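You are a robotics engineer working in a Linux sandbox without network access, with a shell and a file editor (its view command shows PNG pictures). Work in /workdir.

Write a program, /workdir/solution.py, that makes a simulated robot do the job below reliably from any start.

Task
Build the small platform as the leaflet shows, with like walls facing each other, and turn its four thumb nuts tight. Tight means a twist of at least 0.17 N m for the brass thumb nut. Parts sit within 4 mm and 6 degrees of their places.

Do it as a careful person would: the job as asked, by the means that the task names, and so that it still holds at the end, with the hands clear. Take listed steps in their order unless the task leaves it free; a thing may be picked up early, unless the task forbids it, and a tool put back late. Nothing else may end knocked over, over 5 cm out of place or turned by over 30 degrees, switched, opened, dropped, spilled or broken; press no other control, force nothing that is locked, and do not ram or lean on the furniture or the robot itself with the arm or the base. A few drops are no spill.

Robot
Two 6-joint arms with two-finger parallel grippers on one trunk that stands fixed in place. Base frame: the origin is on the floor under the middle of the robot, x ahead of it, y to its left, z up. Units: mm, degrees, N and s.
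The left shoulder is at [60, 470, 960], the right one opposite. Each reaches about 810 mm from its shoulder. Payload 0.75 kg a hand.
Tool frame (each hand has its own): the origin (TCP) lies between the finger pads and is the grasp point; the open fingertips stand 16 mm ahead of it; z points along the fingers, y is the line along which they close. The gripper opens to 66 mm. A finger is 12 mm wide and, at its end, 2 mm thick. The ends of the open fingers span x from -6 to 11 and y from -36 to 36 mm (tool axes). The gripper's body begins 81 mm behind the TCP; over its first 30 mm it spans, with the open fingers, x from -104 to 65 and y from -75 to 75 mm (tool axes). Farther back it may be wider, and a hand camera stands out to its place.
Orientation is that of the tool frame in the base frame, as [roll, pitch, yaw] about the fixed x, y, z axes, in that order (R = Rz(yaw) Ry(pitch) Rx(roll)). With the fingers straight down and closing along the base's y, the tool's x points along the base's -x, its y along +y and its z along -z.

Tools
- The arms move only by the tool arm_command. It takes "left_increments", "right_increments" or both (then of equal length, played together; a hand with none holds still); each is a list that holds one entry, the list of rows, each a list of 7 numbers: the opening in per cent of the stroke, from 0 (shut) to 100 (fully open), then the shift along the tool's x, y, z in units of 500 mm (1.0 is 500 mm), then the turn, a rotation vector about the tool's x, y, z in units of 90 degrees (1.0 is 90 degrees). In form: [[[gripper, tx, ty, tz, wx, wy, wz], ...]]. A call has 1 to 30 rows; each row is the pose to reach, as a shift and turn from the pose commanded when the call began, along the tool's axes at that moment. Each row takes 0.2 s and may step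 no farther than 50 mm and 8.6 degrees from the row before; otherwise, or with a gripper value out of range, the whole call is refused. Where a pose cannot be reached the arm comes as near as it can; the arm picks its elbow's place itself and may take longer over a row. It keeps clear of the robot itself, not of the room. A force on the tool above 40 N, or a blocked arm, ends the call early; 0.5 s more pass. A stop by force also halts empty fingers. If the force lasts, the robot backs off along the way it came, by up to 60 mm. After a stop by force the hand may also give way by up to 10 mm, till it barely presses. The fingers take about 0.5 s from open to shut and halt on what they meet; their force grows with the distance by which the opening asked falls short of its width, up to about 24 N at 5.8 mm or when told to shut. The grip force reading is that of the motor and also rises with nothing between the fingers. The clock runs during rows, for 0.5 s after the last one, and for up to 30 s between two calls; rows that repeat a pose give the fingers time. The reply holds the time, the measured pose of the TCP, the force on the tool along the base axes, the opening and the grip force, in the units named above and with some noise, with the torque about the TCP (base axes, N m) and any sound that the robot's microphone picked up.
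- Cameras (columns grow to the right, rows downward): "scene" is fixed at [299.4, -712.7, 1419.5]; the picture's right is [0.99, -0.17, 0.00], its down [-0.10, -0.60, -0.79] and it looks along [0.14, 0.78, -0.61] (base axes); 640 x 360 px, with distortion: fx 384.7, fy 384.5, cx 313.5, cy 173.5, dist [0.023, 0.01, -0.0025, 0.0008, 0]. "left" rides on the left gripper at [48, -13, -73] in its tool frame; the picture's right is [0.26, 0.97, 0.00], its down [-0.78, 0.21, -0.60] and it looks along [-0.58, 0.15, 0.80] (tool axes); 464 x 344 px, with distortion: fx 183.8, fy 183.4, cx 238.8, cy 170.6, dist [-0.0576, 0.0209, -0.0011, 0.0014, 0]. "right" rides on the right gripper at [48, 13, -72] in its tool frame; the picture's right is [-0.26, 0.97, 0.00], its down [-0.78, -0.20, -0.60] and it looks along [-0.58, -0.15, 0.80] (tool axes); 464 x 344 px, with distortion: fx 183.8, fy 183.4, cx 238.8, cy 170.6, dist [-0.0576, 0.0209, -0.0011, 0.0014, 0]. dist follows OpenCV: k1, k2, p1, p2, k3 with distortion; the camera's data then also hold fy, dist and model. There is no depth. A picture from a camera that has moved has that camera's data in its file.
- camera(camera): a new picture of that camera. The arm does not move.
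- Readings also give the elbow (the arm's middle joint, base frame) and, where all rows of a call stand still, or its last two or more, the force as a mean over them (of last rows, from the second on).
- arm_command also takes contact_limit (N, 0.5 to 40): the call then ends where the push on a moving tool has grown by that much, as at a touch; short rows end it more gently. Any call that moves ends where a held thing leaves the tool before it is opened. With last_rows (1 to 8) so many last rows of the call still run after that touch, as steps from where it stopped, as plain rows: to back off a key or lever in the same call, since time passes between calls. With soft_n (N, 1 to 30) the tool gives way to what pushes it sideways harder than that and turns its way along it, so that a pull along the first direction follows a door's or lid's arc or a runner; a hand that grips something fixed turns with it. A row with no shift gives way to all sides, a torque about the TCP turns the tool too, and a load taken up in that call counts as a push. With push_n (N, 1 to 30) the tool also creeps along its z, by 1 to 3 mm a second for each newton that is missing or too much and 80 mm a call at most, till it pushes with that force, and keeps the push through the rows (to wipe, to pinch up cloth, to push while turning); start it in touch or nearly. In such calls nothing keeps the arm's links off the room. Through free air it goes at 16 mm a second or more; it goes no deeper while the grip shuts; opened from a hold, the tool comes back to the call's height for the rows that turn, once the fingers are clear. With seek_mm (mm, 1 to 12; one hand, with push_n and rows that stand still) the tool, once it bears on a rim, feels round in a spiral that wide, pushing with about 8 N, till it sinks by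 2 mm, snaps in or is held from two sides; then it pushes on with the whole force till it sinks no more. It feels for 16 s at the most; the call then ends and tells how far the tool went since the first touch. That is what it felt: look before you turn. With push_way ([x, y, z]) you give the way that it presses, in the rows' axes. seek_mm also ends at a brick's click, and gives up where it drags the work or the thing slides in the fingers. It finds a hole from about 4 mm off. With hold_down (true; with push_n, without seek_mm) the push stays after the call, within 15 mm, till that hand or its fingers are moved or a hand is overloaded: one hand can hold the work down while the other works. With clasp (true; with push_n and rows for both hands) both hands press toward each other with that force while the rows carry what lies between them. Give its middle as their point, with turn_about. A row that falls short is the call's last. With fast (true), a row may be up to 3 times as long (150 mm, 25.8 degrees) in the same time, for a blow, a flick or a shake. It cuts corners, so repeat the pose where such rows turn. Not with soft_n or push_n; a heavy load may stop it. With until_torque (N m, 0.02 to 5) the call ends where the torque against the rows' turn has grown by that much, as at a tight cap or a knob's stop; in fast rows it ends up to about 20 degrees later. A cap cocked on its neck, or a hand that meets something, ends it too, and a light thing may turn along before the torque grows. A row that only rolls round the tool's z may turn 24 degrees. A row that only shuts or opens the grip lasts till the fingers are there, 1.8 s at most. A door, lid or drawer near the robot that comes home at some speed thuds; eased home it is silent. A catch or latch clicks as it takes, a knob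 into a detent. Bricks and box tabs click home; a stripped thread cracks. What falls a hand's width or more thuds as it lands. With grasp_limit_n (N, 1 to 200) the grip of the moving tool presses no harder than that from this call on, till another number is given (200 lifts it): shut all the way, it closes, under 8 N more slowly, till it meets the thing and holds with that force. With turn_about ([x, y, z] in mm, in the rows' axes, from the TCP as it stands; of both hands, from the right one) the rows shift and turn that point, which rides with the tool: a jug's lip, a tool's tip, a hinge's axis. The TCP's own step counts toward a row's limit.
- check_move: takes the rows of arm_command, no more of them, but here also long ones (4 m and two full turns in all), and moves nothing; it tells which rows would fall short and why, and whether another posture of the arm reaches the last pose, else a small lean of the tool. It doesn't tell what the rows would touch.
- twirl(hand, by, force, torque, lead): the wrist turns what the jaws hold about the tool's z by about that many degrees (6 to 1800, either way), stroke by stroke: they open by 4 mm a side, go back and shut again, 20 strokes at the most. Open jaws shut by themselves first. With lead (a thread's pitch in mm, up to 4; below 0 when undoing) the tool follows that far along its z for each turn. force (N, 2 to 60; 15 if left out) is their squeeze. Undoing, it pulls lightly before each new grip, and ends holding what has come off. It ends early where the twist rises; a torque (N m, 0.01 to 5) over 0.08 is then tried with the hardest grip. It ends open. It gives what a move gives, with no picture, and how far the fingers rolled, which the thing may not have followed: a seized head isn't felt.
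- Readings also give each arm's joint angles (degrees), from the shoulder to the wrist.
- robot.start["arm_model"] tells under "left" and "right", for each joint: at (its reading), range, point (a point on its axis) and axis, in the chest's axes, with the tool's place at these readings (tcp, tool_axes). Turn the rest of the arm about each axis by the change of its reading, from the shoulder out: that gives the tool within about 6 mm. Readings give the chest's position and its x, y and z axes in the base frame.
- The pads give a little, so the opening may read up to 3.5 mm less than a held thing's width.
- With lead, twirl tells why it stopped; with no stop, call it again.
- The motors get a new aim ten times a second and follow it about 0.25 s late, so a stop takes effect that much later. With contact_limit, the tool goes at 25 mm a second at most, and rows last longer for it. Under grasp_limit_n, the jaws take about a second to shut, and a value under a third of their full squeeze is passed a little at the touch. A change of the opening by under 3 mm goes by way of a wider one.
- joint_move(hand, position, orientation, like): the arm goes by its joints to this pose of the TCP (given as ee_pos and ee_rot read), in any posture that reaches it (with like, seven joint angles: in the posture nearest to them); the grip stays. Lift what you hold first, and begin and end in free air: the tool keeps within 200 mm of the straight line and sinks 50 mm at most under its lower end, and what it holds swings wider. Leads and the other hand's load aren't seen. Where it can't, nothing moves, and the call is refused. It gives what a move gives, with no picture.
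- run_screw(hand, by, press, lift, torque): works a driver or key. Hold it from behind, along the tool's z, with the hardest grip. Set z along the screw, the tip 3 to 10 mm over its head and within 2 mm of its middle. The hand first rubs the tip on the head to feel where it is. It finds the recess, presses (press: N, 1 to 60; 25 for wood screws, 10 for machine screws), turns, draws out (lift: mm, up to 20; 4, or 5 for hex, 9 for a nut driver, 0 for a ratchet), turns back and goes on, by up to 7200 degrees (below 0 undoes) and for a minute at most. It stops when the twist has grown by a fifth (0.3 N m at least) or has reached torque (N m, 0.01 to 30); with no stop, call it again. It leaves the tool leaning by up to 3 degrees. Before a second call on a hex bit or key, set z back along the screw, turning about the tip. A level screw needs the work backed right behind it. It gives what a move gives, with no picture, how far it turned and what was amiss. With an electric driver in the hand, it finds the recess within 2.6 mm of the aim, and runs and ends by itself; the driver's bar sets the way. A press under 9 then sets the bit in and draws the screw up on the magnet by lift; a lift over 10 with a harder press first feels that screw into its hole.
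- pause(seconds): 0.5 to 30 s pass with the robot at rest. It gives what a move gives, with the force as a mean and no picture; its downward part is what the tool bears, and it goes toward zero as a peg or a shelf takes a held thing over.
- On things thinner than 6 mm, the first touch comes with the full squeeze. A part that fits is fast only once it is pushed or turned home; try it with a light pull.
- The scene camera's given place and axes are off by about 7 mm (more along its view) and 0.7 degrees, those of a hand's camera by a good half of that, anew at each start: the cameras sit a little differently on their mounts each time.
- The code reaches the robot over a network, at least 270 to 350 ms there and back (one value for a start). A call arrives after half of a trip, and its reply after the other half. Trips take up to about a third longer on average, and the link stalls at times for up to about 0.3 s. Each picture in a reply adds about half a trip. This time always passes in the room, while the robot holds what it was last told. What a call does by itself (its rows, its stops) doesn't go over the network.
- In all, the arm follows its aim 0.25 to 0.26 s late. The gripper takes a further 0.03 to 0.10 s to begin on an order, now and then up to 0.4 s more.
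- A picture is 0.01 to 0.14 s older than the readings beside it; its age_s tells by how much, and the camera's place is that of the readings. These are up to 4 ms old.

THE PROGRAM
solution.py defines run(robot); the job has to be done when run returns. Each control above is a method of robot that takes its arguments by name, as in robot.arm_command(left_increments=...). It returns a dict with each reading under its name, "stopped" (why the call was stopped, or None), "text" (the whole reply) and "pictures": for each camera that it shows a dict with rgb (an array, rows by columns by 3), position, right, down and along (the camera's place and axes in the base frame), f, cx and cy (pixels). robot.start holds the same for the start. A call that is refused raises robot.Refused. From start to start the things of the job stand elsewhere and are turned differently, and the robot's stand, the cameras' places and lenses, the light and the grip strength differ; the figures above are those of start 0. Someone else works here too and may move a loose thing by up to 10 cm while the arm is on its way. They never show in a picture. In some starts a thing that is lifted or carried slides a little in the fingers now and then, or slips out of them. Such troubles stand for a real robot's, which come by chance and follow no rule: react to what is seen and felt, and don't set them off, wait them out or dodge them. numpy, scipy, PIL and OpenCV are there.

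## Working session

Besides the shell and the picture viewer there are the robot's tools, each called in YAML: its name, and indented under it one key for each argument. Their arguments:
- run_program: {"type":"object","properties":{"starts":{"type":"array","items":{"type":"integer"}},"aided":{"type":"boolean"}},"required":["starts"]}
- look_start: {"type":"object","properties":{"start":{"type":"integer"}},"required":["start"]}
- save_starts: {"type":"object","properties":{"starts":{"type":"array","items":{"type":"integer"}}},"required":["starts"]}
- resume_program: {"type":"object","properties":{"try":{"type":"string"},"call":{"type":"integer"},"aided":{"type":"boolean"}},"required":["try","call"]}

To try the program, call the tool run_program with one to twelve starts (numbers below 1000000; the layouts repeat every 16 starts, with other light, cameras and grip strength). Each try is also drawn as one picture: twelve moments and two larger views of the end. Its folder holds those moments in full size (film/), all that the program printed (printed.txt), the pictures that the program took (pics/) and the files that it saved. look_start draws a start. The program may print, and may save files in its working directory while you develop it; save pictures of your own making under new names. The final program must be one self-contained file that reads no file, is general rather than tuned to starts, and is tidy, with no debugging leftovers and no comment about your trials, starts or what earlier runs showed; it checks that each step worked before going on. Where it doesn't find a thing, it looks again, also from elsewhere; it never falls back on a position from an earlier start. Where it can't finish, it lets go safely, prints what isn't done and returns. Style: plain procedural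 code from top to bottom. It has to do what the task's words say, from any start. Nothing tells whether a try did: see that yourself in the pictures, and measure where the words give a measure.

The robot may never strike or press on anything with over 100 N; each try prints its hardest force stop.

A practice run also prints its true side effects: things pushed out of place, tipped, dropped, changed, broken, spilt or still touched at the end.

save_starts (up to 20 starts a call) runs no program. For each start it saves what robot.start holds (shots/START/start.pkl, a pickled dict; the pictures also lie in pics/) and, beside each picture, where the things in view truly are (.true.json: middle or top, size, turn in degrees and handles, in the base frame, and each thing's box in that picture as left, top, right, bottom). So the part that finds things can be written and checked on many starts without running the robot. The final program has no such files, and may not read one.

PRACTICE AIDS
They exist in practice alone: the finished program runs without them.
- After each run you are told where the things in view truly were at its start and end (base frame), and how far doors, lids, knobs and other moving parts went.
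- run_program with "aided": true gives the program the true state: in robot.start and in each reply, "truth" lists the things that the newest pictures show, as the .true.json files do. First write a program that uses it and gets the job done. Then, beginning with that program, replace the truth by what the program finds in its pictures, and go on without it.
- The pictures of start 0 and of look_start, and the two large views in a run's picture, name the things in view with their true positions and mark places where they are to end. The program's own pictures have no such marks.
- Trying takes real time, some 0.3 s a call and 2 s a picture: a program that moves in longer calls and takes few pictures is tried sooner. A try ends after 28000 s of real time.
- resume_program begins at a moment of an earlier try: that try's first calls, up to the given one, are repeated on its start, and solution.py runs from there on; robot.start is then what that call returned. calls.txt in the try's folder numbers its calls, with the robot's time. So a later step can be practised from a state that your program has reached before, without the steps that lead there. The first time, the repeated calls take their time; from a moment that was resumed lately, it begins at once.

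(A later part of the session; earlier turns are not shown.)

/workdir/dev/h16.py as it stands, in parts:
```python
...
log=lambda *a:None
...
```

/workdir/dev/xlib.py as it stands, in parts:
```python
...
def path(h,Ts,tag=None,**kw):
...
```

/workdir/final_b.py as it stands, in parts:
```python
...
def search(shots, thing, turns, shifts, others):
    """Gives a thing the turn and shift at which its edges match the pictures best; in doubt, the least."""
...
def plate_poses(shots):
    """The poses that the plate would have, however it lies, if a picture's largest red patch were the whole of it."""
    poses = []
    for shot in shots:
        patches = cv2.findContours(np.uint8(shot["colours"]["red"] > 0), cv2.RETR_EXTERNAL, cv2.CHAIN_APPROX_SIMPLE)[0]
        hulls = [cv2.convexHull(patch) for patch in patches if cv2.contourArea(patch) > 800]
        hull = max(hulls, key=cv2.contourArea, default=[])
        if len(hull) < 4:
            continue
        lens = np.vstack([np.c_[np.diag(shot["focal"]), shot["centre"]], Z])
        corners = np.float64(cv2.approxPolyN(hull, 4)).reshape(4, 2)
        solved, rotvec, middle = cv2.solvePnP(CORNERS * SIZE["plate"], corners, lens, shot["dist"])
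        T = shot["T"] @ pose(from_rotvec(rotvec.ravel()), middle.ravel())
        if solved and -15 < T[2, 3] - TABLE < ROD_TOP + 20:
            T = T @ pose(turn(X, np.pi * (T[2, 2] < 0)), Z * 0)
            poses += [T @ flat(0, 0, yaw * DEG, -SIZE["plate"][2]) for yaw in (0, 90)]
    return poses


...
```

run_program:
  starts: [125,126,127,128,129,130,131,132,133,134,135,136]

```text
start 125: the program ran to its end; ended at 2001 s after 1099 calls; force stops 0; side effects: none; picture: runs/048_start125/film.png
truly, at the start (base frame, mm): platform base middle [505.0, -6.0, 805.0], turned 180.0 degrees; slotted post middle [480.0, -211.0, 790.0], turned -89.0 degrees; slotted post middle [678.0, 56.0, 790.0], turned -178.0 degrees; slotted post middle [565.0, -148.0, 790.0], turned 55.0 degrees; slotted post middle [319.0, -222.0, 790.0], turned -122.0 degrees; white wall panel middle [571.0, 257.0, 795.0], turned 30.0 degrees; black wall panel middle [591.0, 222.0, 795.0], turned 30.0 degrees; black wall panel middle [631.0, 153.0, 795.0], turned 30.0 degrees; white wall panel middle [611.0, 187.0, 795.0], turned 30.0 degrees; top plate middle [486.0, -386.0, 759.0], turned -71.0 degrees; brass thumb nut middle [383.0, 162.0, 748.0], turned -166.0 degrees; brass thumb nut middle [351.0, 371.0, 748.0], turned 72.0 degrees; brass thumb nut middle [525.0, -197.0, 748.0], turned 177.0 degrees; brass thumb nut middle [600.0, -210.0, 748.0], turned 98.0 degrees
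truly, at the end (base frame, mm): platform base middle [366.0, 5.0, 805.0], turned 175.0 degrees; slotted post middle [427.0, -69.0, 800.0], turned -5.0 degrees; slotted post middle [440.0, 66.0, 800.0], turned 85.0 degrees; slotted post middle [305.0, 78.0, 800.0], turned 84.0 degrees; slotted post middle [293.0, -56.0, 800.0], turned -95.0 degrees; white wall panel middle [373.0, 71.0, 801.0], turned -5.0 degrees; black wall panel middle [299.0, 11.0, 801.0], turned -95.0 degrees; black wall panel middle [434.0, -2.0, 801.0], turned -95.0 degrees; white wall panel middle [360.0, -63.0, 801.0], turned -5.0 degrees; top plate middle [366.0, 4.0, 853.0], turned -5.0 degrees; brass thumb nut middle [439.0, 66.0, 864.0], turned -128.0 degrees; brass thumb nut middle [305.0, 78.0, 864.0], turned -87.0 degrees; brass thumb nut middle [293.0, -56.0, 864.0], turned 160.0 degrees; brass thumb nut middle [427.0, -68.0, 864.0], turned 74.0 degrees; plate rest middle [486.0, -386.0, 748.0], turned -71.0 degrees
Done. Twist on the nuts, N m: 0.29, 0.31, 0.33, 0.33

start 126: the program ran to its end; ended at 2026 s after 1113 calls; force stops 0; side effects: none; picture: runs/048_start126/film.png
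truly, at the start (base frame, mm): platform base middle [476.0, 174.0, 805.0], turned -96.0 degrees; slotted post middle [273.0, -132.0, 790.0], turned -12.0 degrees; slotted post middle [563.0, -37.0, 790.0], turned 25.0 degrees; slotted post middle [493.0, 36.0, 790.0], turned -60.0 degrees; slotted post middle [396.0, -18.0, 790.0], turned -120.0 degrees; white wall panel middle [418.0, 490.0, 795.0], turned 35.0 degrees; black wall panel middle [441.0, 457.0, 795.0], turned 35.0 degrees; black wall panel middle [487.0, 392.0, 795.0], turned 35.0 degrees; white wall panel middle [464.0, 425.0, 795.0], turned 35.0 degrees; top plate middle [489.0, -278.0, 759.0], turned -96.0 degrees; brass thumb nut middle [643.0, 417.0, 748.0], turned 73.0 degrees; brass thumb nut middle [329.0, 357.0, 748.0], turned -130.0 degrees; brass thumb nut middle [329.0, -140.0, 748.0], turned -152.0 degrees; brass thumb nut middle [432.0, -146.0, 748.0], turned -107.0 degrees; panel rack middle [452.0, 441.0, 755.0], turned -55.0 degrees; leaflet middle [724.0, 116.0, 873.0], turned -85.0 degrees
truly, at the end (base frame, mm): platform base middle [327.0, 33.0, 805.0], turned -98.0 degrees; slotted post middle [269.0, 109.0, 800.0], turned 82.0 degrees; slotted post middle [403.0, 91.0, 800.0], turned -98.0 degrees; slotted post middle [251.0, -25.0, 800.0], turned -98.0 degrees; white wall panel middle [337.0, 99.0, 801.0], turned -8.0 degrees; black wall panel middle [260.0, 41.0, 801.0], turned -98.0 degrees; white wall panel middle [318.0, -34.0, 801.0], turned -8.0 degrees; top plate middle [327.0, 33.0, 853.0], turned -8.0 degrees; brass thumb nut middle [403.0, 92.0, 864.0], turned 31.0 degrees; brass thumb nut middle [269.0, 109.0, 864.0], turned 125.0 degrees; brass thumb nut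 middle [385.0, -42.0, 864.0], turned -160.0 degrees; brass thumb nut middle [251.0, -25.0, 864.0], turned -82.0 degrees; panel rack middle [452.0, 442.0, 755.0], turned -55.0 degrees; plate rest middle [489.0, -278.0, 748.0], turned -96.0 degrees
Done. Twist on the nuts, N m: 0.34, 0.33, 0.33, 0.32

start 127: the program ran to its end; ended at 2598 s after 1380 calls; force stops 0; side effects: none; picture: runs/048_start127/film.png
truly, at the start (base frame, mm): platform base middle [459.0, 80.0, 805.0], turned -11.0 degrees; slotted post middle [631.0, 7.0, 790.0], turned -123.0 degrees; slotted post middle [705.0, -320.0, 790.0], turned -110.0 degrees; slotted post middle [562.0, -60.0, 790.0], turned 78.0 degrees; slotted post middle [523.0, -125.0, 790.0], turned 127.0 degrees; white wall panel middle [582.0, 381.0, 795.0], turned -11.0 degrees; black wall panel middle [574.0, 342.0, 795.0], turned -11.0 degrees; black wall panel middle [558.0, 264.0, 795.0], turned -11.0 degrees; white wall panel middle [566.0, 303.0, 795.0], turned -11.0 degrees; top plate middle [479.0, -334.0, 759.0], turned -70.0 degrees; brass thumb nut middle [330.0, 287.0, 748.0], turned 162.0 degrees; brass thumb nut middle [392.0, 378.0, 748.0], turned 131.0 degrees; brass thumb nut middle [523.0, -178.0, 748.0], turned 73.0 degrees; brass thumb nut middle [408.0, -137.0, 748.0], turned -45.0 degrees; panel rack middle [570.0, 322.0, 755.0], turned -101.0 degrees; leaflet middle [784.0, 116.0, 873.0], turned -91.0 degrees
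truly, at the end (base frame, mm): platform base middle [384.0, 24.0, 805.0], turned -2.0 degrees; slotted post middle [454.0, 89.0, 800.0], turned 179.0 degrees; slotted post middle [319.0, 94.0, 800.0], turned -2.0 degrees; slotted post middle [449.0, -46.0, 800.0], turned 88.0 degrees; white wall panel middle [382.0, -44.0, 801.0], turned -2.0 degrees; white wall panel middle [387.0, 92.0, 801.0], turned -2.0 degrees; top plate middle [384.0, 23.0, 853.0], turned -2.0 degrees; brass thumb nut middle [454.0, 89.0, 864.0], turned -39.0 degrees; brass thumb nut middle [319.0, 94.0, 864.0], turned -10.0 degrees; brass thumb nut middle [314.0, -41.0, 864.0], turned 49.0 degrees; brass thumb nut middle [449.0, -46.0, 864.0], turned 55.0 degrees; plate rest middle [479.0, -334.0, 748.0], turned -70.0 degrees; panel rack middle [570.0, 322.0, 755.0], turned -101.0 degrees
Setback: the left arm was stopped: stopped in row 17 (left hand): the held thing left the tool; the commanded pose is now the measured one.
Setback: no nut is to be had for the next step.
Done. Twist on the nuts, N m: 0.26, 0.24, 0.23, 0.24

start 128: the program ran to its end; ended at 2467 s after 1233 calls; force stops 0; side effects: none; picture: runs/048_start128/film.png
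truly, at the start (base frame, mm): platform base middle [629.0, 114.0, 805.0], turned 162.0 degrees; slotted post middle [703.0, -185.0, 790.0], turned 110.0 degrees; slotted post middle [462.0, -140.0, 790.0], turned 53.0 degrees; slotted post middle [384.0, -180.0, 790.0], turned 93.0 degrees; slotted post middle [464.0, -2.0, 790.0], turned -15.0 degrees; white wall panel middle [534.0, 441.0, 795.0], turned 1.0 degrees; black wall panel middle [535.0, 401.0, 795.0], turned 1.0 degrees; black wall panel middle [536.0, 321.0, 795.0], turned 1.0 degrees; white wall panel middle [536.0, 361.0, 795.0], turned 1.0 degrees; top plate middle [570.0, -277.0, 759.0], turned -88.0 degrees; brass thumb nut middle [445.0, 96.0, 748.0], turned 90.0 degrees; brass thumb nut middle [451.0, 163.0, 748.0], turned -175.0 degrees; brass thumb nut middle [540.0, -81.0, 748.0], turned 131.0 degrees; brass thumb nut middle [557.0, -146.0, 748.0], turned 67.0 degrees; panel rack middle [535.0, 381.0, 755.0], turned -89.0 degrees
truly, at the end (base frame, mm): platform base middle [431.0, 167.0, 805.0], turned 149.0 degrees; slotted post middle [409.0, 259.0, 800.0], turned 149.0 degrees; slotted post middle [454.0, 74.0, 800.0], turned -31.0 degrees; slotted post middle [338.0, 144.0, 800.0], turned 59.0 degrees; slotted post middle [524.0, 189.0, 800.0], turned -121.0 degrees; white wall panel middle [396.0, 108.0, 801.0], turned -31.0 degrees; black wall panel middle [373.0, 201.0, 801.0], turned -121.0 degrees; black wall panel middle [489.0, 130.0, 801.0], turned -121.0 degrees; white wall panel middle [467.0, 223.0, 801.0], turned -31.0 degrees; top plate middle [430.0, 167.0, 853.0], turned -32.0 degrees; brass thumb nut middle [408.0, 260.0, 864.0], turned 24.0 degrees; brass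 thumb nut middle [524.0, 190.0, 864.0], turned -90.0 degrees; brass thumb nut middle [453.0, 74.0, 864.0], turned -103.0 degrees; brass thumb nut middle [338.0, 145.0, 864.0], turned 79.0 degrees; panel rack middle [535.0, 381.0, 755.0], turned -89.0 degrees
Setback: the nut is not where it was.
Done. Twist on the nuts, N m: 0.28, 0.26, 0.28, 0.30

start 129: the program ran to its end; ended at 2253 s after 1286 calls; force stops 0; side effects: none; picture: runs/048_start129/film.png
truly, at the start (base frame, mm): platform base middle [498.0, -3.0, 805.0], turned 142.0 degrees; slotted post middle [288.0, -148.0, 790.0], turned -106.0 degrees; slotted post middle [389.0, -251.0, 790.0], turned 4.0 degrees; slotted post middle [439.0, -168.0, 790.0], turned -29.0 degrees; slotted post middle [459.0, -223.0, 790.0], turned -137.0 degrees; white wall panel middle [500.0, 317.0, 795.0], turned -9.0 degrees; black wall panel middle [494.0, 277.0, 795.0], turned -9.0 degrees; black wall panel middle [481.0, 198.0, 795.0], turned -9.0 degrees; white wall panel middle [488.0, 238.0, 795.0], turned -9.0 degrees; top plate middle [467.0, -384.0, 759.0], turned -76.0 degrees; brass thumb nut middle [295.0, 294.0, 748.0], turned -32.0 degrees; brass thumb nut middle [302.0, 88.0, 748.0], turned 166.0 degrees; brass thumb nut middle [293.0, -310.0, 748.0], turned -9.0 degrees; brass thumb nut middle [556.0, -199.0, 748.0], turned -97.0 degrees; panel rack middle [491.0, 258.0, 755.0], turned -99.0 degrees
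truly, at the end (base frame, mm): platform base middle [327.0, 35.0, 805.0], turned -179.0 degrees; slotted post middle [394.0, 103.0, 800.0], turned -89.0 degrees; slotted post middle [395.0, -32.0, 800.0], turned 90.0 degrees; slotted post middle [259.0, 102.0, 800.0], turned 1.0 degrees; slotted post middle [260.0, -33.0, 800.0], turned 1.0 degrees; white wall panel middle [327.0, 103.0, 801.0], turned 1.0 degrees; black wall panel middle [260.0, 34.0, 801.0], turned -90.0 degrees; white wall panel middle [327.0, -33.0, 801.0], turned 0.0 degrees; top plate middle [327.0, 37.0, 853.0], turned 1.0 degrees; brass thumb nut middle [394.0, 104.0, 864.0], turned -157.0 degrees; brass thumb nut middle [259.0, 102.0, 864.0], turned 60.0 degrees; brass thumb nut middle [260.0, -33.0, 864.0], turned 24.0 degrees; brass thumb nut middle [395.0, -31.0, 864.0], turned -40.0 degrees; plate rest middle [467.0, -384.0, 748.0], turned -76.0 degrees; panel rack middle [491.0, 258.0, 755.0], turned -99.0 degrees
Done. Twist on the nuts, N m: 0.22, 0.24, 0.23, 0.22

start 130: the program ran to its end; ended at 2122 s after 1116 calls; force stops 0; side effects: none; picture: runs/048_start130/film.png
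truly, at the start (base frame, mm): platform base middle [525.0, 30.0, 805.0], turned 177.0 degrees; slotted post middle [622.0, 176.0, 790.0], turned -140.0 degrees; slotted post middle [360.0, -82.0, 790.0], turned -99.0 degrees; slotted post middle [343.0, 18.0, 790.0], turned 69.0 degrees; slotted post middle [340.0, -168.0, 790.0], turned -85.0 degrees; white wall panel middle [515.0, 323.0, 795.0], turned -20.0 degrees; black wall panel middle [501.0, 285.0, 795.0], turned -20.0 degrees; black wall panel middle [473.0, 210.0, 795.0], turned -20.0 degrees; white wall panel middle [487.0, 248.0, 795.0], turned -20.0 degrees; top plate middle [557.0, -303.0, 759.0], turned -122.0 degrees; brass thumb nut middle [430.0, 434.0, 748.0], turned -143.0 degrees; brass thumb nut middle [345.0, 382.0, 748.0], turned 100.0 degrees; brass thumb nut middle [354.0, -353.0, 748.0], turned -8.0 degrees; brass thumb nut middle [667.0, -158.0, 748.0], turned -138.0 degrees; panel rack middle [494.0, 267.0, 755.0], turned -110.0 degrees; leaflet middle [814.0, 105.0, 873.0], turned -97.0 degrees
truly, at the end (base frame, mm): platform base middle [367.0, 44.0, 805.0], turned -94.0 degrees; slotted post middle [305.0, 117.0, 800.0], turned 175.0 degrees; slotted post middle [439.0, 106.0, 800.0], turned -95.0 degrees; slotted post middle [429.0, -28.0, 800.0], turned 176.0 degrees; white wall panel middle [373.0, 111.0, 801.0], turned -4.0 degrees; white wall panel middle [362.0, -24.0, 801.0], turned -4.0 degrees; top plate middle [368.0, 44.0, 853.0], turned -4.0 degrees; brass thumb nut middle [305.0, 117.0, 864.0], turned 98.0 degrees; brass thumb nut middle [439.0, 106.0, 864.0], turned 102.0 degrees; brass thumb nut middle [294.0, -18.0, 864.0], turned 21.0 degrees; brass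 thumb nut middle [429.0, -28.0, 864.0], turned -128.0 degrees; panel rack middle [494.0, 267.0, 755.0], turned -110.0 degrees; plate rest middle [556.0, -303.0, 748.0], turned -122.0 degrees
Setback: the right arm was stopped: stopped in row 15 (right hand): the held thing left the tool; the commanded pose is now the measured one.
Done. Twist on the nuts, N m: 0.25, 0.27, 0.28, 0.28

start 131: the program ran to its end; ended at 2202 s after 1124 calls; force stops 0; side effects: none; picture: runs/048_start131/film.png
truly, at the start (base frame, mm): platform base middle [468.0, 16.0, 805.0], turned -94.0 degrees; slotted post middle [531.0, -173.0, 790.0], turned 3.0 degrees; slotted post middle [487.0, -118.0, 790.0], turned 44.0 degrees; slotted post middle [350.0, -306.0, 790.0], turned -78.0 degrees; slotted post middle [283.0, -86.0, 790.0], turned -30.0 degrees; white wall panel middle [408.0, 288.0, 795.0], turned -1.0 degrees; black wall panel middle [407.0, 248.0, 795.0], turned -1.0 degrees; black wall panel middle [406.0, 168.0, 795.0], turned -1.0 degrees; white wall panel middle [407.0, 208.0, 795.0], turned -1.0 degrees; top plate middle [570.0, -403.0, 759.0], turned -102.0 degrees; brass thumb nut middle [318.0, 55.0, 748.0], turned 40.0 degrees; brass thumb nut middle [526.0, 153.0, 748.0], turned -131.0 degrees; brass thumb nut middle [640.0, -161.0, 748.0], turned 88.0 degrees; brass thumb nut middle [591.0, -193.0, 748.0], turned 31.0 degrees; panel rack middle [407.0, 228.0, 755.0], turned -91.0 degrees
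truly, at the end (base frame, mm): platform base middle [333.0, 29.0, 805.0], turned -34.0 degrees; slotted post middle [352.0, -65.0, 800.0], turned -33.0 degrees; slotted post middle [426.0, 47.0, 800.0], turned 57.0 degrees; slotted post middle [239.0, 10.0, 800.0], turned -34.0 degrees; slotted post middle [313.0, 122.0, 800.0], turned -33.0 degrees; white wall panel middle [369.0, 84.0, 801.0], turned -34.0 degrees; black wall panel middle [389.0, -9.0, 801.0], turned -124.0 degrees; black wall panel middle [276.0, 65.0, 801.0], turned -124.0 degrees; white wall panel middle [296.0, -28.0, 801.0], turned -33.0 degrees; top plate middle [332.0, 28.0, 853.0], turned -33.0 degrees; brass thumb nut middle [239.0, 10.0, 864.0], turned 62.0 degrees; brass thumb nut middle [314.0, 122.0, 864.0], turned -102.0 degrees; brass thumb nut middle [426.0, 48.0, 864.0], turned 75.0 degrees; brass thumb nut middle [352.0, -65.0, 864.0], turned 32.0 degrees; panel rack middle [407.0, 229.0, 755.0], turned -91.0 degrees; plate rest middle [570.0, -403.0, 748.0], turned -102.0 degrees
Setback: something is in the left hand's way.
Done. Twist on the nuts, N m: 0.29, 0.30, 0.30, 0.29

start 132: the program ran to its end; ended at 2640 s after 1355 calls; force stops 0; side effects: none; picture: runs/048_start132/film.png
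truly, at the start (base frame, mm): platform base middle [553.0, 23.0, 805.0], turned 24.0 degrees; slotted post middle [461.0, -166.0, 790.0], turned 40.0 degrees; slotted post middle [636.0, -173.0, 790.0], turned 15.0 degrees; slotted post middle [392.0, -8.0, 790.0], turned -132.0 degrees; slotted post middle [767.0, -235.0, 790.0], turned -83.0 degrees; white wall panel middle [555.0, 324.0, 795.0], turned -14.0 degrees; black wall panel middle [545.0, 285.0, 795.0], turned -14.0 degrees; black wall panel middle [526.0, 207.0, 795.0], turned -14.0 degrees; white wall panel middle [536.0, 246.0, 795.0], turned -14.0 degrees; top plate middle [405.0, -382.0, 759.0], turned -62.0 degrees; brass thumb nut middle [419.0, 222.0, 748.0], turned -162.0 degrees; brass thumb nut middle [354.0, 226.0, 748.0], turned 55.0 degrees; brass thumb nut middle [331.0, 125.0, 748.0], turned -174.0 degrees; brass thumb nut middle [367.0, 68.0, 748.0], turned 73.0 degrees; plate rest middle [405.0, -382.0, 748.0], turned -62.0 degrees; panel rack middle [541.0, 266.0, 755.0], turned -104.0 degrees
truly, at the end (base frame, mm): platform base middle [367.0, 12.0, 805.0], turned 83.0 degrees; slotted post middle [292.0, -48.0, 800.0], turned 83.0 degrees; slotted post middle [441.0, 71.0, 800.0], turned 83.0 degrees; slotted post middle [426.0, -63.0, 800.0], turned -96.0 degrees; slotted post middle [308.0, 86.0, 800.0], turned -98.0 degrees; white wall panel middle [374.0, 78.0, 801.0], turned -6.0 degrees; black wall panel middle [300.0, 19.0, 801.0], turned -97.0 degrees; white wall panel middle [358.0, -56.0, 801.0], turned -7.0 degrees; top plate middle [367.0, 11.0, 853.0], turned -7.0 degrees; brass thumb nut middle [292.0, -47.0, 864.0], turned 27.0 degrees; brass thumb nut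 middle [307.0, 87.0, 864.0], turned -16.0 degrees; brass thumb nut middle [442.0, 71.0, 864.0], turned -169.0 degrees; brass thumb nut middle [426.0, -63.0, 864.0], turned 1.0 degrees; plate rest middle [405.0, -382.0, 748.0], turned -62.0 degrees; panel rack middle [541.0, 266.0, 755.0], turned -104.0 degrees
Setback: the nut is not in the fingers.
Done. Twist on the nuts, N m: 0.24, 0.30, 0.29, 0.29

start 133: the program ran to its end; ended at 2393 s after 1308 calls; force stops 0; side effects: none; picture: runs/048_start133/film.png
truly, at the start (base frame, mm): platform base middle [554.0, 116.0, 805.0], turned 102.0 degrees; slotted post middle [380.0, -201.0, 790.0], turned -172.0 degrees; slotted post middle [395.0, -141.0, 790.0], turned -93.0 degrees; slotted post middle [315.0, -161.0, 790.0], turned -97.0 degrees; slotted post middle [299.0, 102.0, 790.0], turned 28.0 degrees; white wall panel middle [490.0, 402.0, 795.0], turned -13.0 degrees; black wall panel middle [481.0, 363.0, 795.0], turned -13.0 degrees; black wall panel middle [463.0, 285.0, 795.0], turned -13.0 degrees; white wall panel middle [472.0, 324.0, 795.0], turned -13.0 degrees; top plate middle [395.0, -335.0, 759.0], turned -107.0 degrees; brass thumb nut middle [370.0, 221.0, 748.0], turned -25.0 degrees; brass thumb nut middle [359.0, 380.0, 748.0], turned -175.0 degrees; brass thumb nut middle [502.0, -35.0, 748.0], turned -69.0 degrees; brass thumb nut middle [417.0, -91.0, 748.0], turned -3.0 degrees; panel rack middle [477.0, 344.0, 755.0], turned -103.0 degrees; plate rest middle [395.0, -335.0, 748.0], turned -107.0 degrees
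truly, at the end (base frame, mm): platform base middle [340.0, 27.0, 805.0], turned 73.0 degrees; slotted post middle [255.0, -17.0, 800.0], turned 164.0 degrees; slotted post middle [384.0, -58.0, 800.0], turned -107.0 degrees; slotted post middle [296.0, 111.0, 800.0], turned -18.0 degrees; slotted post middle [425.0, 71.0, 800.0], turned 73.0 degrees; white wall panel middle [361.0, 91.0, 801.0], turned -18.0 degrees; black wall panel middle [276.0, 47.0, 801.0], turned -108.0 degrees; black wall panel middle [405.0, 6.0, 801.0], turned -108.0 degrees; white wall panel middle [320.0, -38.0, 801.0], turned -17.0 degrees; top plate middle [340.0, 26.0, 853.0], turned -18.0 degrees; brass thumb nut middle [425.0, 71.0, 864.0], turned 54.0 degrees; brass thumb nut middle [296.0, 111.0, 864.0], turned 164.0 degrees; brass thumb nut middle [255.0, -17.0, 864.0], turned -65.0 degrees; brass thumb nut middle [384.0, -58.0, 864.0], turned -133.0 degrees; plate rest middle [395.0, -335.0, 748.0], turned -107.0 degrees; panel rack middle [477.0, 344.0, 755.0], turned -103.0 degrees
Setback: the right arm was stopped: stopped in row 8 (right hand): the held thing left the tool; the commanded pose is now the measured one.
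Setback: the left arm was stopped: stopped in row 14 (left hand): the held thing left the tool; the commanded pose is now the measured one.
Done. Twist on the nuts, N m: 0.29, 0.33, 0.32, 0.29

start 134: the program ran to its end; ended at 2041 s after 1113 calls; force stops 0; side effects: none; picture: runs/048_start134/film.png
truly, at the start (base frame, mm): platform base middle [496.0, 74.0, 805.0], turned -93.0 degrees; slotted post middle [584.0, -118.0, 790.0], turned -43.0 degrees; slotted post middle [463.0, -148.0, 790.0], turned -101.0 degrees; slotted post middle [457.0, 272.0, 790.0], turned 50.0 degrees; slotted post middle [318.0, -38.0, 790.0], turned -111.0 degrees; white wall panel middle [587.0, 366.0, 795.0], turned -4.0 degrees; black wall panel middle [584.0, 326.0, 795.0], turned -4.0 degrees; black wall panel middle [579.0, 246.0, 795.0], turned -4.0 degrees; white wall panel middle [582.0, 286.0, 795.0], turned -4.0 degrees; top plate middle [468.0, -317.0, 759.0], turned -66.0 degrees; brass thumb nut middle [471.0, 375.0, 748.0], turned -131.0 degrees; brass thumb nut middle [401.0, 473.0, 748.0], turned -140.0 degrees; brass thumb nut middle [315.0, 18.0, 748.0], turned -22.0 degrees; brass thumb nut middle [638.0, -31.0, 748.0], turned -75.0 degrees; panel rack middle [583.0, 306.0, 755.0], turned -94.0 degrees
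truly, at the end (base frame, mm): platform base middle [377.0, 23.0, 805.0], turned -93.0 degrees; slotted post middle [313.0, 94.0, 800.0], turned -2.0 degrees; slotted post middle [448.0, 87.0, 800.0], turned 87.0 degrees; slotted post middle [441.0, -48.0, 800.0], turned -91.0 degrees; white wall panel middle [374.0, -45.0, 801.0], turned -3.0 degrees; white wall panel middle [382.0, 90.0, 801.0], turned -3.0 degrees; top plate middle [377.0, 22.0, 853.0], turned -3.0 degrees; brass thumb nut middle [314.0, 94.0, 864.0], turned -160.0 degrees; brass thumb nut middle [448.0, 87.0, 864.0], turned -168.0 degrees; brass thumb nut middle [306.0, -41.0, 864.0], turned -75.0 degrees; brass thumb nut middle [441.0, -48.0, 864.0], turned 71.0 degrees; plate rest middle [468.0, -317.0, 748.0], turned -66.0 degrees; panel rack middle [583.0, 306.0, 755.0], turned -94.0 degrees
Done. Twist on the nuts, N m: 0.30, 0.27, 0.29, 0.31

start 135: the program ran to its end; ended at 2028 s after 1073 calls; force stops 0; side effects: none; picture: runs/048_start135/film.png
truly, at the start (base frame, mm): platform base middle [503.0, 149.0, 805.0], turned 8.0 degrees; slotted post middle [347.0, -40.0, 790.0], turned -85.0 degrees; slotted post middle [302.0, 121.0, 790.0], turned -119.0 degrees; slotted post middle [595.0, 16.0, 790.0], turned -21.0 degrees; slotted post middle [354.0, 232.0, 790.0], turned 131.0 degrees; white wall panel middle [525.0, 441.0, 795.0], turned -12.0 degrees; black wall panel middle [516.0, 402.0, 795.0], turned -12.0 degrees; black wall panel middle [499.0, 324.0, 795.0], turned -12.0 degrees; white wall panel middle [508.0, 363.0, 795.0], turned -12.0 degrees; top plate middle [401.0, -218.0, 759.0], turned -80.0 degrees; brass thumb nut middle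 [409.0, 314.0, 748.0], turned 96.0 degrees; brass thumb nut middle [321.0, 71.0, 748.0], turned -24.0 degrees; brass thumb nut middle [232.0, -92.0, 748.0], turned 99.0 degrees; brass thumb nut middle [280.0, -43.0, 748.0], turned 31.0 degrees; panel rack middle [512.0, 382.0, 755.0], turned -102.0 degrees; plate rest middle [401.0, -218.0, 748.0], turned -80.0 degrees
truly, at the end (base frame, mm): platform base middle [314.0, 121.0, 805.0], turned -20.0 degrees; slotted post middle [227.0, 80.0, 800.0], turned -110.0 degrees; slotted post middle [273.0, 207.0, 800.0], turned -109.0 degrees; slotted post middle [354.0, 34.0, 800.0], turned -19.0 degrees; slotted post middle [400.0, 161.0, 800.0], turned 161.0 degrees; white wall panel middle [337.0, 183.0, 801.0], turned -20.0 degrees; black wall panel middle [250.0, 142.0, 801.0], turned -110.0 degrees; black wall panel middle [377.0, 97.0, 801.0], turned -110.0 degrees; white wall panel middle [291.0, 56.0, 801.0], turned -20.0 degrees; top plate middle [314.0, 121.0, 853.0], turned -20.0 degrees; brass thumb nut middle [273.0, 207.0, 864.0], turned 21.0 degrees; brass thumb nut middle [227.0, 80.0, 864.0], turned -110.0 degrees; brass thumb nut middle [355.0, 34.0, 864.0], turned -30.0 degrees; brass thumb nut middle [400.0, 161.0, 864.0], turned 36.0 degrees; panel rack middle [512.0, 382.0, 755.0], turned -102.0 degrees; plate rest middle [401.0, -218.0, 748.0], turned -80.0 degrees
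Done. Twist on the nuts, N m: 0.32, 0.31, 0.31, 0.32

start 136: the program ran to its end; ended at 2608 s after 1338 calls; force stops 0; side effects: none; picture: runs/048_start136/film.png
truly, at the start (base frame, mm): platform base middle [570.0, -15.0, 805.0], turned 3.0 degrees; slotted post middle [344.0, -258.0, 790.0], turned -20.0 degrees; slotted post middle [696.0, -222.0, 790.0], turned 45.0 degrees; slotted post middle [591.0, -178.0, 790.0], turned 117.0 degrees; white wall panel middle [469.0, 297.0, 795.0], turned 8.0 degrees; black wall panel middle [474.0, 257.0, 795.0], turned 8.0 degrees; black wall panel middle [485.0, 178.0, 795.0], turned 8.0 degrees; white wall panel middle [480.0, 218.0, 795.0], turned 8.0 degrees; top plate middle [396.0, -474.0, 759.0], turned -71.0 degrees; brass thumb nut middle [653.0, 240.0, 748.0], turned -78.0 degrees; brass thumb nut middle [381.0, 217.0, 748.0], turned -50.0 degrees; brass thumb nut middle [373.0, -165.0, 748.0], turned -18.0 degrees; brass thumb nut middle [447.0, -160.0, 748.0], turned -29.0 degrees; panel rack middle [477.0, 238.0, 755.0], turned -82.0 degrees
truly, at the end (base frame, mm): platform base middle [372.0, 10.0, 805.0], turned -93.0 degrees; slotted post middle [301.0, -54.0, 800.0], turned 86.0 degrees; slotted post middle [444.0, 73.0, 800.0], turned 87.0 degrees; slotted post middle [309.0, 80.0, 800.0], turned 87.0 degrees; slotted post middle [436.0, -61.0, 800.0], turned 87.0 degrees; white wall panel middle [368.0, -58.0, 801.0], turned -3.0 degrees; black wall panel middle [440.0, 5.0, 801.0], turned -94.0 degrees; black wall panel middle [305.0, 13.0, 801.0], turned -93.0 degrees; white wall panel middle [377.0, 76.0, 801.0], turned -3.0 degrees; top plate middle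 [373.0, 10.0, 853.0], turned -4.0 degrees; brass thumb nut middle [444.0, 73.0, 864.0], turned -79.0 degrees; brass thumb nut middle [309.0, 81.0, 864.0], turned -143.0 degrees; brass thumb nut middle [301.0, -54.0, 864.0], turned -4.0 degrees; brass thumb nut middle [436.0, -62.0, 864.0], turned 37.0 degrees; plate rest middle [396.0, -474.0, 748.0], turned -71.0 degrees; panel rack middle [479.0, 237.0, 755.0], turned -82.0 degrees
Setback: the right arm was stopped: stopped in row 11 (right hand): the held thing left the tool; the commanded pose is now the measured one.
Setback: the panel does not go in.
Done. Twist on the nuts, N m: 0.30, 0.36, 0.34, 0.36
```

```bash
cd /workdir; ls runs/048_start131 runs/048_start131/film | head -40; sed -n 80,92p runs/048_start131/calls.txt | cut -c1-220; python3 -c "
import cv2; print(cv2.imread('runs/048_start131/film.png').shape)"; grep -il -E "crack|thud" runs/048_start*/calls.txt
```

```text
runs/048_start131:
calls.txt
film
film.png
pics
printed.txt
solution.py

runs/048_start131/film:
00_0s.png
01_50s.png
02_91s.png
03_195s.png
04_344s.png
05_546s.png
06_756s.png
07_1041s.png
08_1283s.png
09_1582s.png
10_1848s.png
11_2202s.png
80 177.8 s camera
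81 184.4 s arm_command
82 184.7 s camera
83 187.6 s arm_command
84 189.1 s arm_command
85 190.5 s arm_command
86 191.9 s arm_command
87 193.3 s arm_command
88 194.8 s arm_command
89 195.8 s joint_move
90 197.0 s arm_command
91 201.8 s arm_command
92 203.1 s arm_command
(1000, 1280, 3)
```

View /workdir/runs/048_start127/film.png

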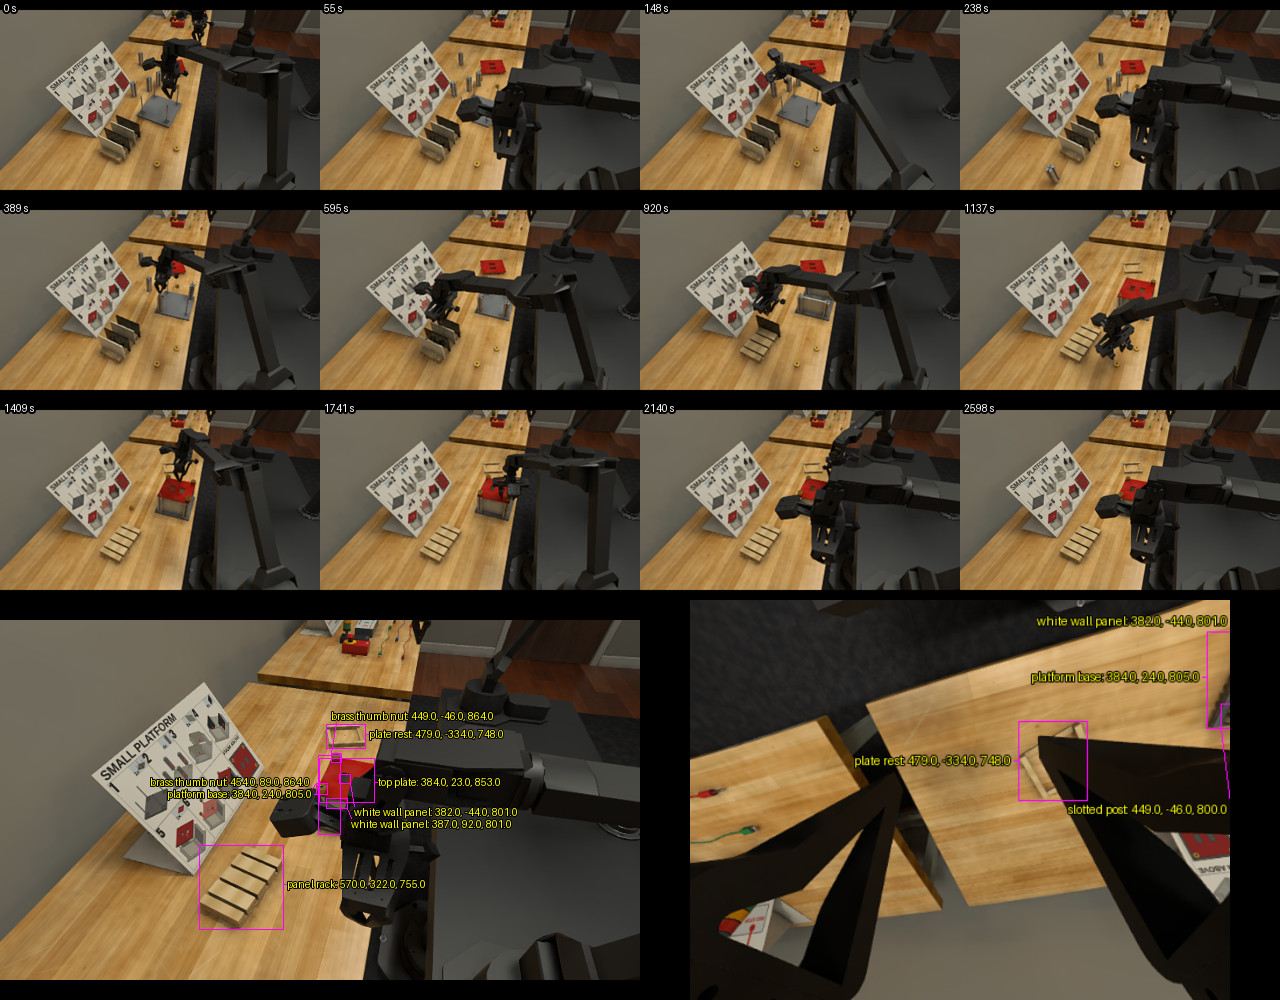

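```bash
cd /workdir; cat > dev/k4.py <<'EOF'
import glob,os,cv2,numpy as np,sys
ims=[]
for run in sys.argv[2:]:
    ps=sorted((p for p in glob.glob(f'runs/{run}/pics/*.png') if '/000_' not in p),key=lambda p:int(os.path.basename(p).split('_')[0]))
    red=[]
    for p in ps:
        im=cv2.imread(p)[::4,::4].astype(float)+4; red.append(np.mean(np.log(im[...,2]/im[...,1])>.9))
    red=np.array(red); k=[i for i in range(len(red)-3) if (red[i+1:i+4]>.15).all()][0]
    im=cv2.imread(ps[k-2]); im=np.uint8(255*(im/255.)**.6); cv2.putText(im,run[-3:],(5,25),0,.8,(0,255,255),2); ims.append(im[:260,70:410])
rows=[np.hstack(ims[i:i+4]) for i in range(0,len(ims),4)]
cv2.imwrite('v/'+sys.argv[1]+'.png',np.vstack(rows))
EOF
python3 dev/k4.py walls048 048_start{125..136}
```

```text
(no output)
```

View /workdir/v/walls048.png

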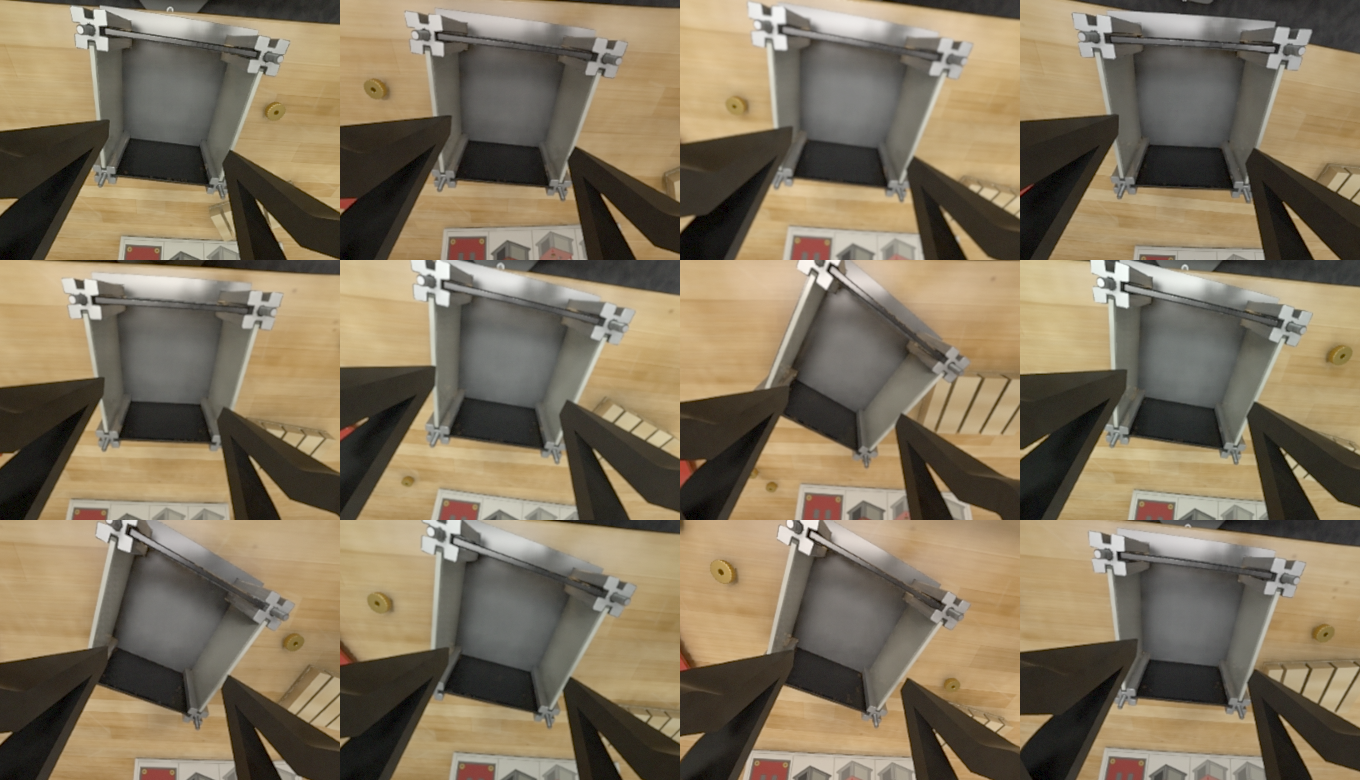

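```bash
cd /workdir; cat > dev/k5.py <<'EOF'
import glob,re,numpy as np
np.set_printoptions(precision=2,suppress=True,linewidth=200)
rows=[]
for f in sorted(glob.glob('runs/0[23][0-9]_start*/log.txt')):
    if f.split('/')[1][:3] not in('028','029','032','033','034','035','036'): continue
    nuts=[]; sets=[]
    for l in open(f):
        if '] inspect nut' in l:
            m=re.search(r'y(-?\d+) t',l); 
            if m and float(l.split()[4])>.5: sets.append(int(m.group(1)))
        if '] tighten' in l: nuts.append({'drag':float(l.split()[-1]),'yaw':[],'tw':[],'spin':[],'steps':[]})
        if not nuts: continue
        if ']   nut ' in l:
            m=re.search(r'y(-?\d+) t',l)
            if m: nuts[-1]['yaw'].append(int(m.group(1)))
        if 'twists' in l: nuts[-1]['tw'].append([float(x) for x in re.search(r'twists \[([^\]]*)\]',l).group(1).split()])
        if ']   step' in l: nuts[-1]['steps'].append(float(l.split()[3]))
    out=[]
    for n in nuts:
        if len(n['tw'])<2 or not n['yaw']: continue
        tw=np.array(n['tw']); peaks=np.sort(tw,1)[:,-2:].mean(1)
        past=(n['yaw'][0]-n['yaw'][-1]+90)%360-90
        out.append((sorted(peaks)[-2],tw[1:,-3:].mean(),n['drag'],np.median(n['steps']),past,len(tw)))
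    if out: print(f.split('/')[1],np.mean(out,0)[:4],'plateau',np.array(out)[:,1],'past',[int(o[4]) for o in out],'n',[o[5] for o in out]); rows+=out
EOF
python3 dev/k5.py | sort -k2 | head -40
```

```text
028_start38 [0.22 0.13 0.04 0.03] plateau [0.13 0.13 0.12 0.13] past [24, 21, 19, 24] n [7, 7, 7, 7]
035_start83 [0.24 0.13 0.04 0.02] plateau [0.11 0.12 0.15 0.14] past [18, 22, 33, 85] n [2, 3, 4, 6]
028_start43 [0.24 0.2  0.03 0.03] plateau [0.23 0.17 0.25 0.16] past [17, 23, -21, 82] n [2, 2, 2, 2]
032_start61 [0.25 0.19 0.04 0.02] plateau [0.21 0.21 0.14 0.19] past [20, 76, 85, 27] n [2, 2, 3, 3]
036_start90 [0.26 0.19 0.05  nan] plateau [0.17 0.14 0.26 0.18] past [26, 89, 19, 27] n [2, 2, 2, 2]
032_start54 [0.26 0.22 0.05 0.05] plateau [0.22 0.18 0.21 0.26] past [23, 79, 24, 23] n [2, 2, 3, 2]
033_start66 [0.27 0.15 0.04 0.02] plateau [0.13 0.14 0.16 0.16] past [79, 78, 23, 86] n [2, 3, 2, 2]
029_start46 [0.27 0.2  0.04 0.03] plateau [0.23 0.16 0.14 0.26] past [26, 21, 82, 38] n [2, 2, 3, 2]
029_start48 [0.27 0.25 0.04 0.03] plateau [0.21 0.27 0.3  0.22] past [30, 30, 75, 24] n [2, 2, 2, 2]
029_start45 [0.28 0.19 0.04 0.02] plateau [0.19 0.13 0.2  0.25] past [22, 19, 27, 83] n [2, 2, 2, 2]
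034_start79 [0.29 0.11 0.05 0.02] plateau [0.12 0.12 0.11 0.11] past [25, -20, 24, 28] n [2, 2, 2, 2]
032_start49 [0.29 0.15 0.03 0.03] plateau [0.16 0.24 0.15 0.07] past [222, 26, 77, 24] n [2, 2, 2, 30]
035_start81 [0.29 0.18 0.04 0.02] plateau [0.21 0.14 0.11 0.27] past [29, 26, 28, 24] n [2, 2, 2, 2]
028_start33 [0.29 0.22 0.04 0.06] plateau [0.27 0.17 0.31 0.14] past [18, 88, 22, 31] n [2, 2, 2, 2]
028_start32 [0.29 0.26 0.04 0.03] plateau [0.22 0.3 ] past [53, 19] n [2, 3]
032_start53 [0.29 0.29 0.05 0.02] plateau [0.26 0.34 0.28 0.29] past [23, 18, 32, 83] n [2, 2, 2, 2]
034_start76 [0.3  0.17 0.04 0.03] plateau [0.16 0.26 0.13 0.15] past [26, 82, 28, 26] n [2, 2, 2, 2]
032_start63 [0.3  0.19 0.05 0.02] plateau [0.3  0.15 0.15 0.16] past [48, 27, 26, 27] n [2, 2, 2, 2]
032_start52 [0.3  0.25 0.04 0.03] plateau [0.3  0.28 0.2  0.22] past [30, 21, 25, 26] n [2, 2, 2, 2]
029_start39 [0.31 0.23 0.03 0.06] plateau [0.18 0.37 0.23 0.15] past [27, 22, 32, 85] n [2, 2, 2, 2]
032_start59 [0.31 0.24 0.03 0.04] plateau [0.27 0.35 0.14 0.18] past [84, 24, 22, 24] n [2, 2, 2, 2]
032_start62 [0.31 0.26 0.05 0.02] plateau [0.31 0.25 0.33 0.17] past [27, 86, 23, 26] n [2, 2, 2, 2]
034_start78 [0.32 0.21 0.04 0.03] plateau [0.3  0.14 0.21 0.19] past [28, 41, 32, 25] n [2, 2, 2, 2]
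029_start40 [0.32 0.22 0.04 0.03] plateau [0.19 0.19 0.33 0.17] past [82, 18, 69, 88] n [2, 2, 2, 2]
033_start73 [0.32 0.24 0.04 0.03] plateau [0.19 0.25 0.29 0.24] past [28, 27, 16, 89] n [2, 2, 2, 2]
032_start57 [0.32 0.24 0.05 0.02] plateau [0.23 0.27 0.26 0.19] past [84, 32, 17, 31] n [2, 2, 2, 2]
029_start42 [0.32 0.29 0.04 0.03] plateau [0.27 0.29 0.31 0.29] past [46, 84, 28, 27] n [2, 2, 2, 2]
035_start100 [0.33 0.21 0.05 0.02] plateau [0.19 0.23 0.17 0.24] past [26, 28, 89, 26] n [2, 2, 2, 2]
029_start47 [0.33 0.21 0.05 0.02] plateau [0.34 0.19 0.15 0.16] past [83, 28, 25, 33] n [2, 2, 2, 2]
029_start36 [0.33 0.24 0.04 0.02] plateau [0.2  0.16 0.27 0.32] past [27, 28, 25, 86] n [2, 2, 2, 2]
035_start91 [0.33 0.25 0.03 0.03] plateau [0.28 0.26 0.25 0.2 ] past [90, 14, 30, 30] n [2, 2, 2, 2]
033_start72 [0.33 0.25 0.05 0.03] plateau [0.28 0.21 0.21 0.3 ] past [40, 28, 23, 32] n [2, 2, 3, 2]
033_start71 [0.33 0.27 0.05  nan] plateau [0.23 0.23 0.31 0.29] past [46, 26, 24, 90] n [2, 2, 2, 2]
029_start44 [0.34 0.2  0.04 0.02] plateau [0.22 0.16 0.22 0.21] past [84, 29, 26, 34] n [2, 2, 2, 2]
035_start85 [0.35 0.28 0.04 0.03] plateau [0.33 0.25 0.33 0.22] past [26, 29, 82, 89] n [2, 2, 2, 2]
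035_start92 [0.35 0.29 0.04 0.02] plateau [0.3  0.34 0.23 0.28] past [26, 71, -6, 30] n [2, 2, 2, 2]
032_start51 [0.36 0.24 0.04 0.02] plateau [0.18 0.29 0.26 0.24] past [31, 28, 26, 30] n [2, 2, 2, 2]
032_start55 [0.36 0.26 0.05  nan] plateau [0.22 0.31 0.24 0.26] past [87, 29, 28, 91] n [2, 2, 2, 2]
numpy/_core/fromnumeric.py:3860: RuntimeWarning: Mean of empty slice.
  return _methods._mean(a, axis=axis, dtype=dtype,
numpy/_core/_methods.py:144: RuntimeWarning: invalid value encountered in scalar divide
  ret = ret.dtype.type(ret / rcount)
```

```bash
cd /workdir; grep -E "twists|\]   nut |tighten|  step" runs/028_start38/log.txt | sed 's/np.float64//g; s/  */ /g' | awk '/tighten/{c++} c<=2' | sed -E 's/^\[[0-9]+ [0-9]+s\] //; s/nut .* (y-?[0-9]+) .*/nut \1/; s/step ([-0-9.]+) .*/s\1/; s/(twists \[[^]]*\] [0-9.]+).*/\1\n/' | tr '\n' ' ' | sed 's/  /\n/g' | cut -c1-600; echo; grep -E "twists|\]   nut |tighten|  step" runs/035_start83/log.txt | sed 's/np.float64//g; s/  */ /g' | sed -E 's/^\[[0-9]+ [0-9]+s\] //; s/nut .* (y-?[0-9]+) .*/nut \1/; s/step ([-0-9.]+) .*/s\1/; s/(twists \[[^]]*\] [0-9.]+).*/\1\n/' | grep -v '^s' | tr '\n' ' ' | sed 's/  /\n/g' | cut -c1-400
```

```text
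tighten right drag 0.04008452276374209 nut y97 nut y144 nut y-172 nut y-124 nut y-79 s0.03 s0.05 s0.04 s0.02 s-0.0 s0.02 s0.01 s0.05 s0.02 s0.01 s0.01 s0.03 s-0.01 s0.03 s0.08 s0.01 s0.02 s0.02 s0.02 nut y-41 s0.02 s0.0 s0.07 s0.01 s0.05 s-0.03 s0.06 s0.01 s0.03 s-0.02 s0.04 s0.01 s0.06 s0.01 s0.02 s-0.02 s0.03 s0.02 s-0.0 nut y-5 s0.02 s0.03 s0.02 s0.05 s0.02 s0.03 s0.03 s0.02 s0.0 s0.01 s0.03 s0.01 s0.06 s-0.01 s0.11 nut y101 twists [0.05 0.05 0.03 0.08 0.16 0.14 0.18] 22.6
nut y81 twists [0.15 0.06 0.03 0.1 0.21 0.26 0.14] 23.1
nut y77 twists [0.07 0.03 0.13 0.24 0.18 0.13 0.12] 23.1
nut y75 twists [0.08 0.18 0.19 0.14 0.09 0.02 0.1 ] 22.7
nut y74 twists [0.14 0.16 0.08 0.03 0.07 0.22 0.17] 23.0
nut y74 twists [0.01 0. 0.1 0.19 0.2 0.14 0.11] 23.0
nut y73 twists [0.12 0.2 0.15 0.15 0.03 0.05 0.13] 22.5
tighten right drag 0.03246438078196783 nut y120 nut y163 nut y-152 nut y-109 s0.07 s0.04 s0.03 s0.01 s0.04 s-0.0 s0.02 s0.03 s0.03 s0.03 s0.02 s0.02 s0.01 s0.01 s0.07 s0.02 s-0.0 s0.05 nut y-54 s-0.0 s0.03 s0.04 s0.03 s0.04 s0.07 s0.05 s-0.0 s0.01 s-0.0 s0.04 s0.02 s0.02 s0.03 s-0.01 s-0.02 s0.09 s0.03 nut y0 s0.03 s0.02 s0.08 s0.03 s0.03 s0.04 s-0.01 s0.07 s-0.02 s0.03 s0.03 s0.03 s0.04 s0.05 s0.06 s0.02 s0.03 s0.05 s0.04 nut y34 s0.05 s0.05 s0.05 s0.06 s0.03 s0.06 s0.01 s0.03 s-0.01 s0.02 s0.01 s0.06 s-0.0 s0.04 s0.07 s0.09 s0.18 nut y110 twists [0.08 0.07 0.1 0.17 0.25 0.21 0.17] 23.0
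nut y103 twists [0.08 0.12 0.2 0.18 0.19 0.11 0.08] 23.1
nut y102 twists [0.18 0.22 0.14 0.11 0.06 0.05 0.17] 22.5
nut y101 twists [0.17 0.12 0.07 0.13 0.24 0.21 0.13] 23.0
nut y100 twists [0.03 0.1 0.21 0.23 0.13 0.06 0.06] 23.0
nut y100 twists [0.19 0.22 0.13 0.07 0.05 0.11 0.16] 22.7
nut y99 twists [0.1 0.11 0.01 0.1 0.19 0.16 0.14] 23.2

tighten right drag 0.026271093391435324 nut y49 nut y93 nut y139 nut y-176 nut y-131 nut y-87 nut y-49 nut y39 twists [0.15 0.19 0.28 0.29 0.2 0.18 0.09] 23.0
nut y31 twists [0.19 0.28 0.22 0.15 0.13 0.03 0.18] 22.8
tighten left drag 0.03299498885727431 nut y37 nut y82 nut y128 nut y174 nut y-141 nut y-96 nut y-50 nut y27 twists [0.05 0.15 0.15 0.23 0.29 0.22 0.19] 22.9
nut y15 twists [0.1 0.14 0.21 0.25 0.17 0.09 0.08] 22.8
nut y15 twists [0.24 0.23 0.2 0.14 0.09 0.06 0.25] 22.6
tighten left drag 0.03876443331288178 nut y-89 nut y-43 nut y2 nut y48 nut y94 nut y138 nut y-167 nut y-114 twists [0.06 0.14 0.21 0.23 0.17 0.15 0.12] 23.0
nut y-120 twists [0.2 0.3 0.17 0.16 0.11 0.09 0.12] 22.9
nut y-121 twists [0.21 0.11 0.13 0. 0.16 0.24 0.19] 22.9
nut y-122 twists [0.11 0.03 0.17 0.31 0.17 0.17 0.11] 22.7
tighten right drag 0.04557161063157929 nut y158 nut y-155 nut y-111 nut y-66 nut y-22 nut y24 nut y67 nut y123 nut y89 twists [0.12 0.18 0.22 0.24 0.21 0.17 0.1 ] 22.9
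nut y76 twists [0.16 0.28 0.2 0.15 0.09 0. 0.14] 22.5
nut y75 twists [0.19 0.19 0.06 0.02 0.15 0.25 0.21] 23.1
nut y74 twists [ 0.09 -0.02 0.17 0.25 0.19 0.14 0.09] 23.1
nut y73 twists [0.17 0.23 0.17 0.14 0.07 0.02 0.14] 22.3
nut y73 twists [0.21 0.13 0.1 0.02 0.14 0.26 0.2 ] 22.8
```

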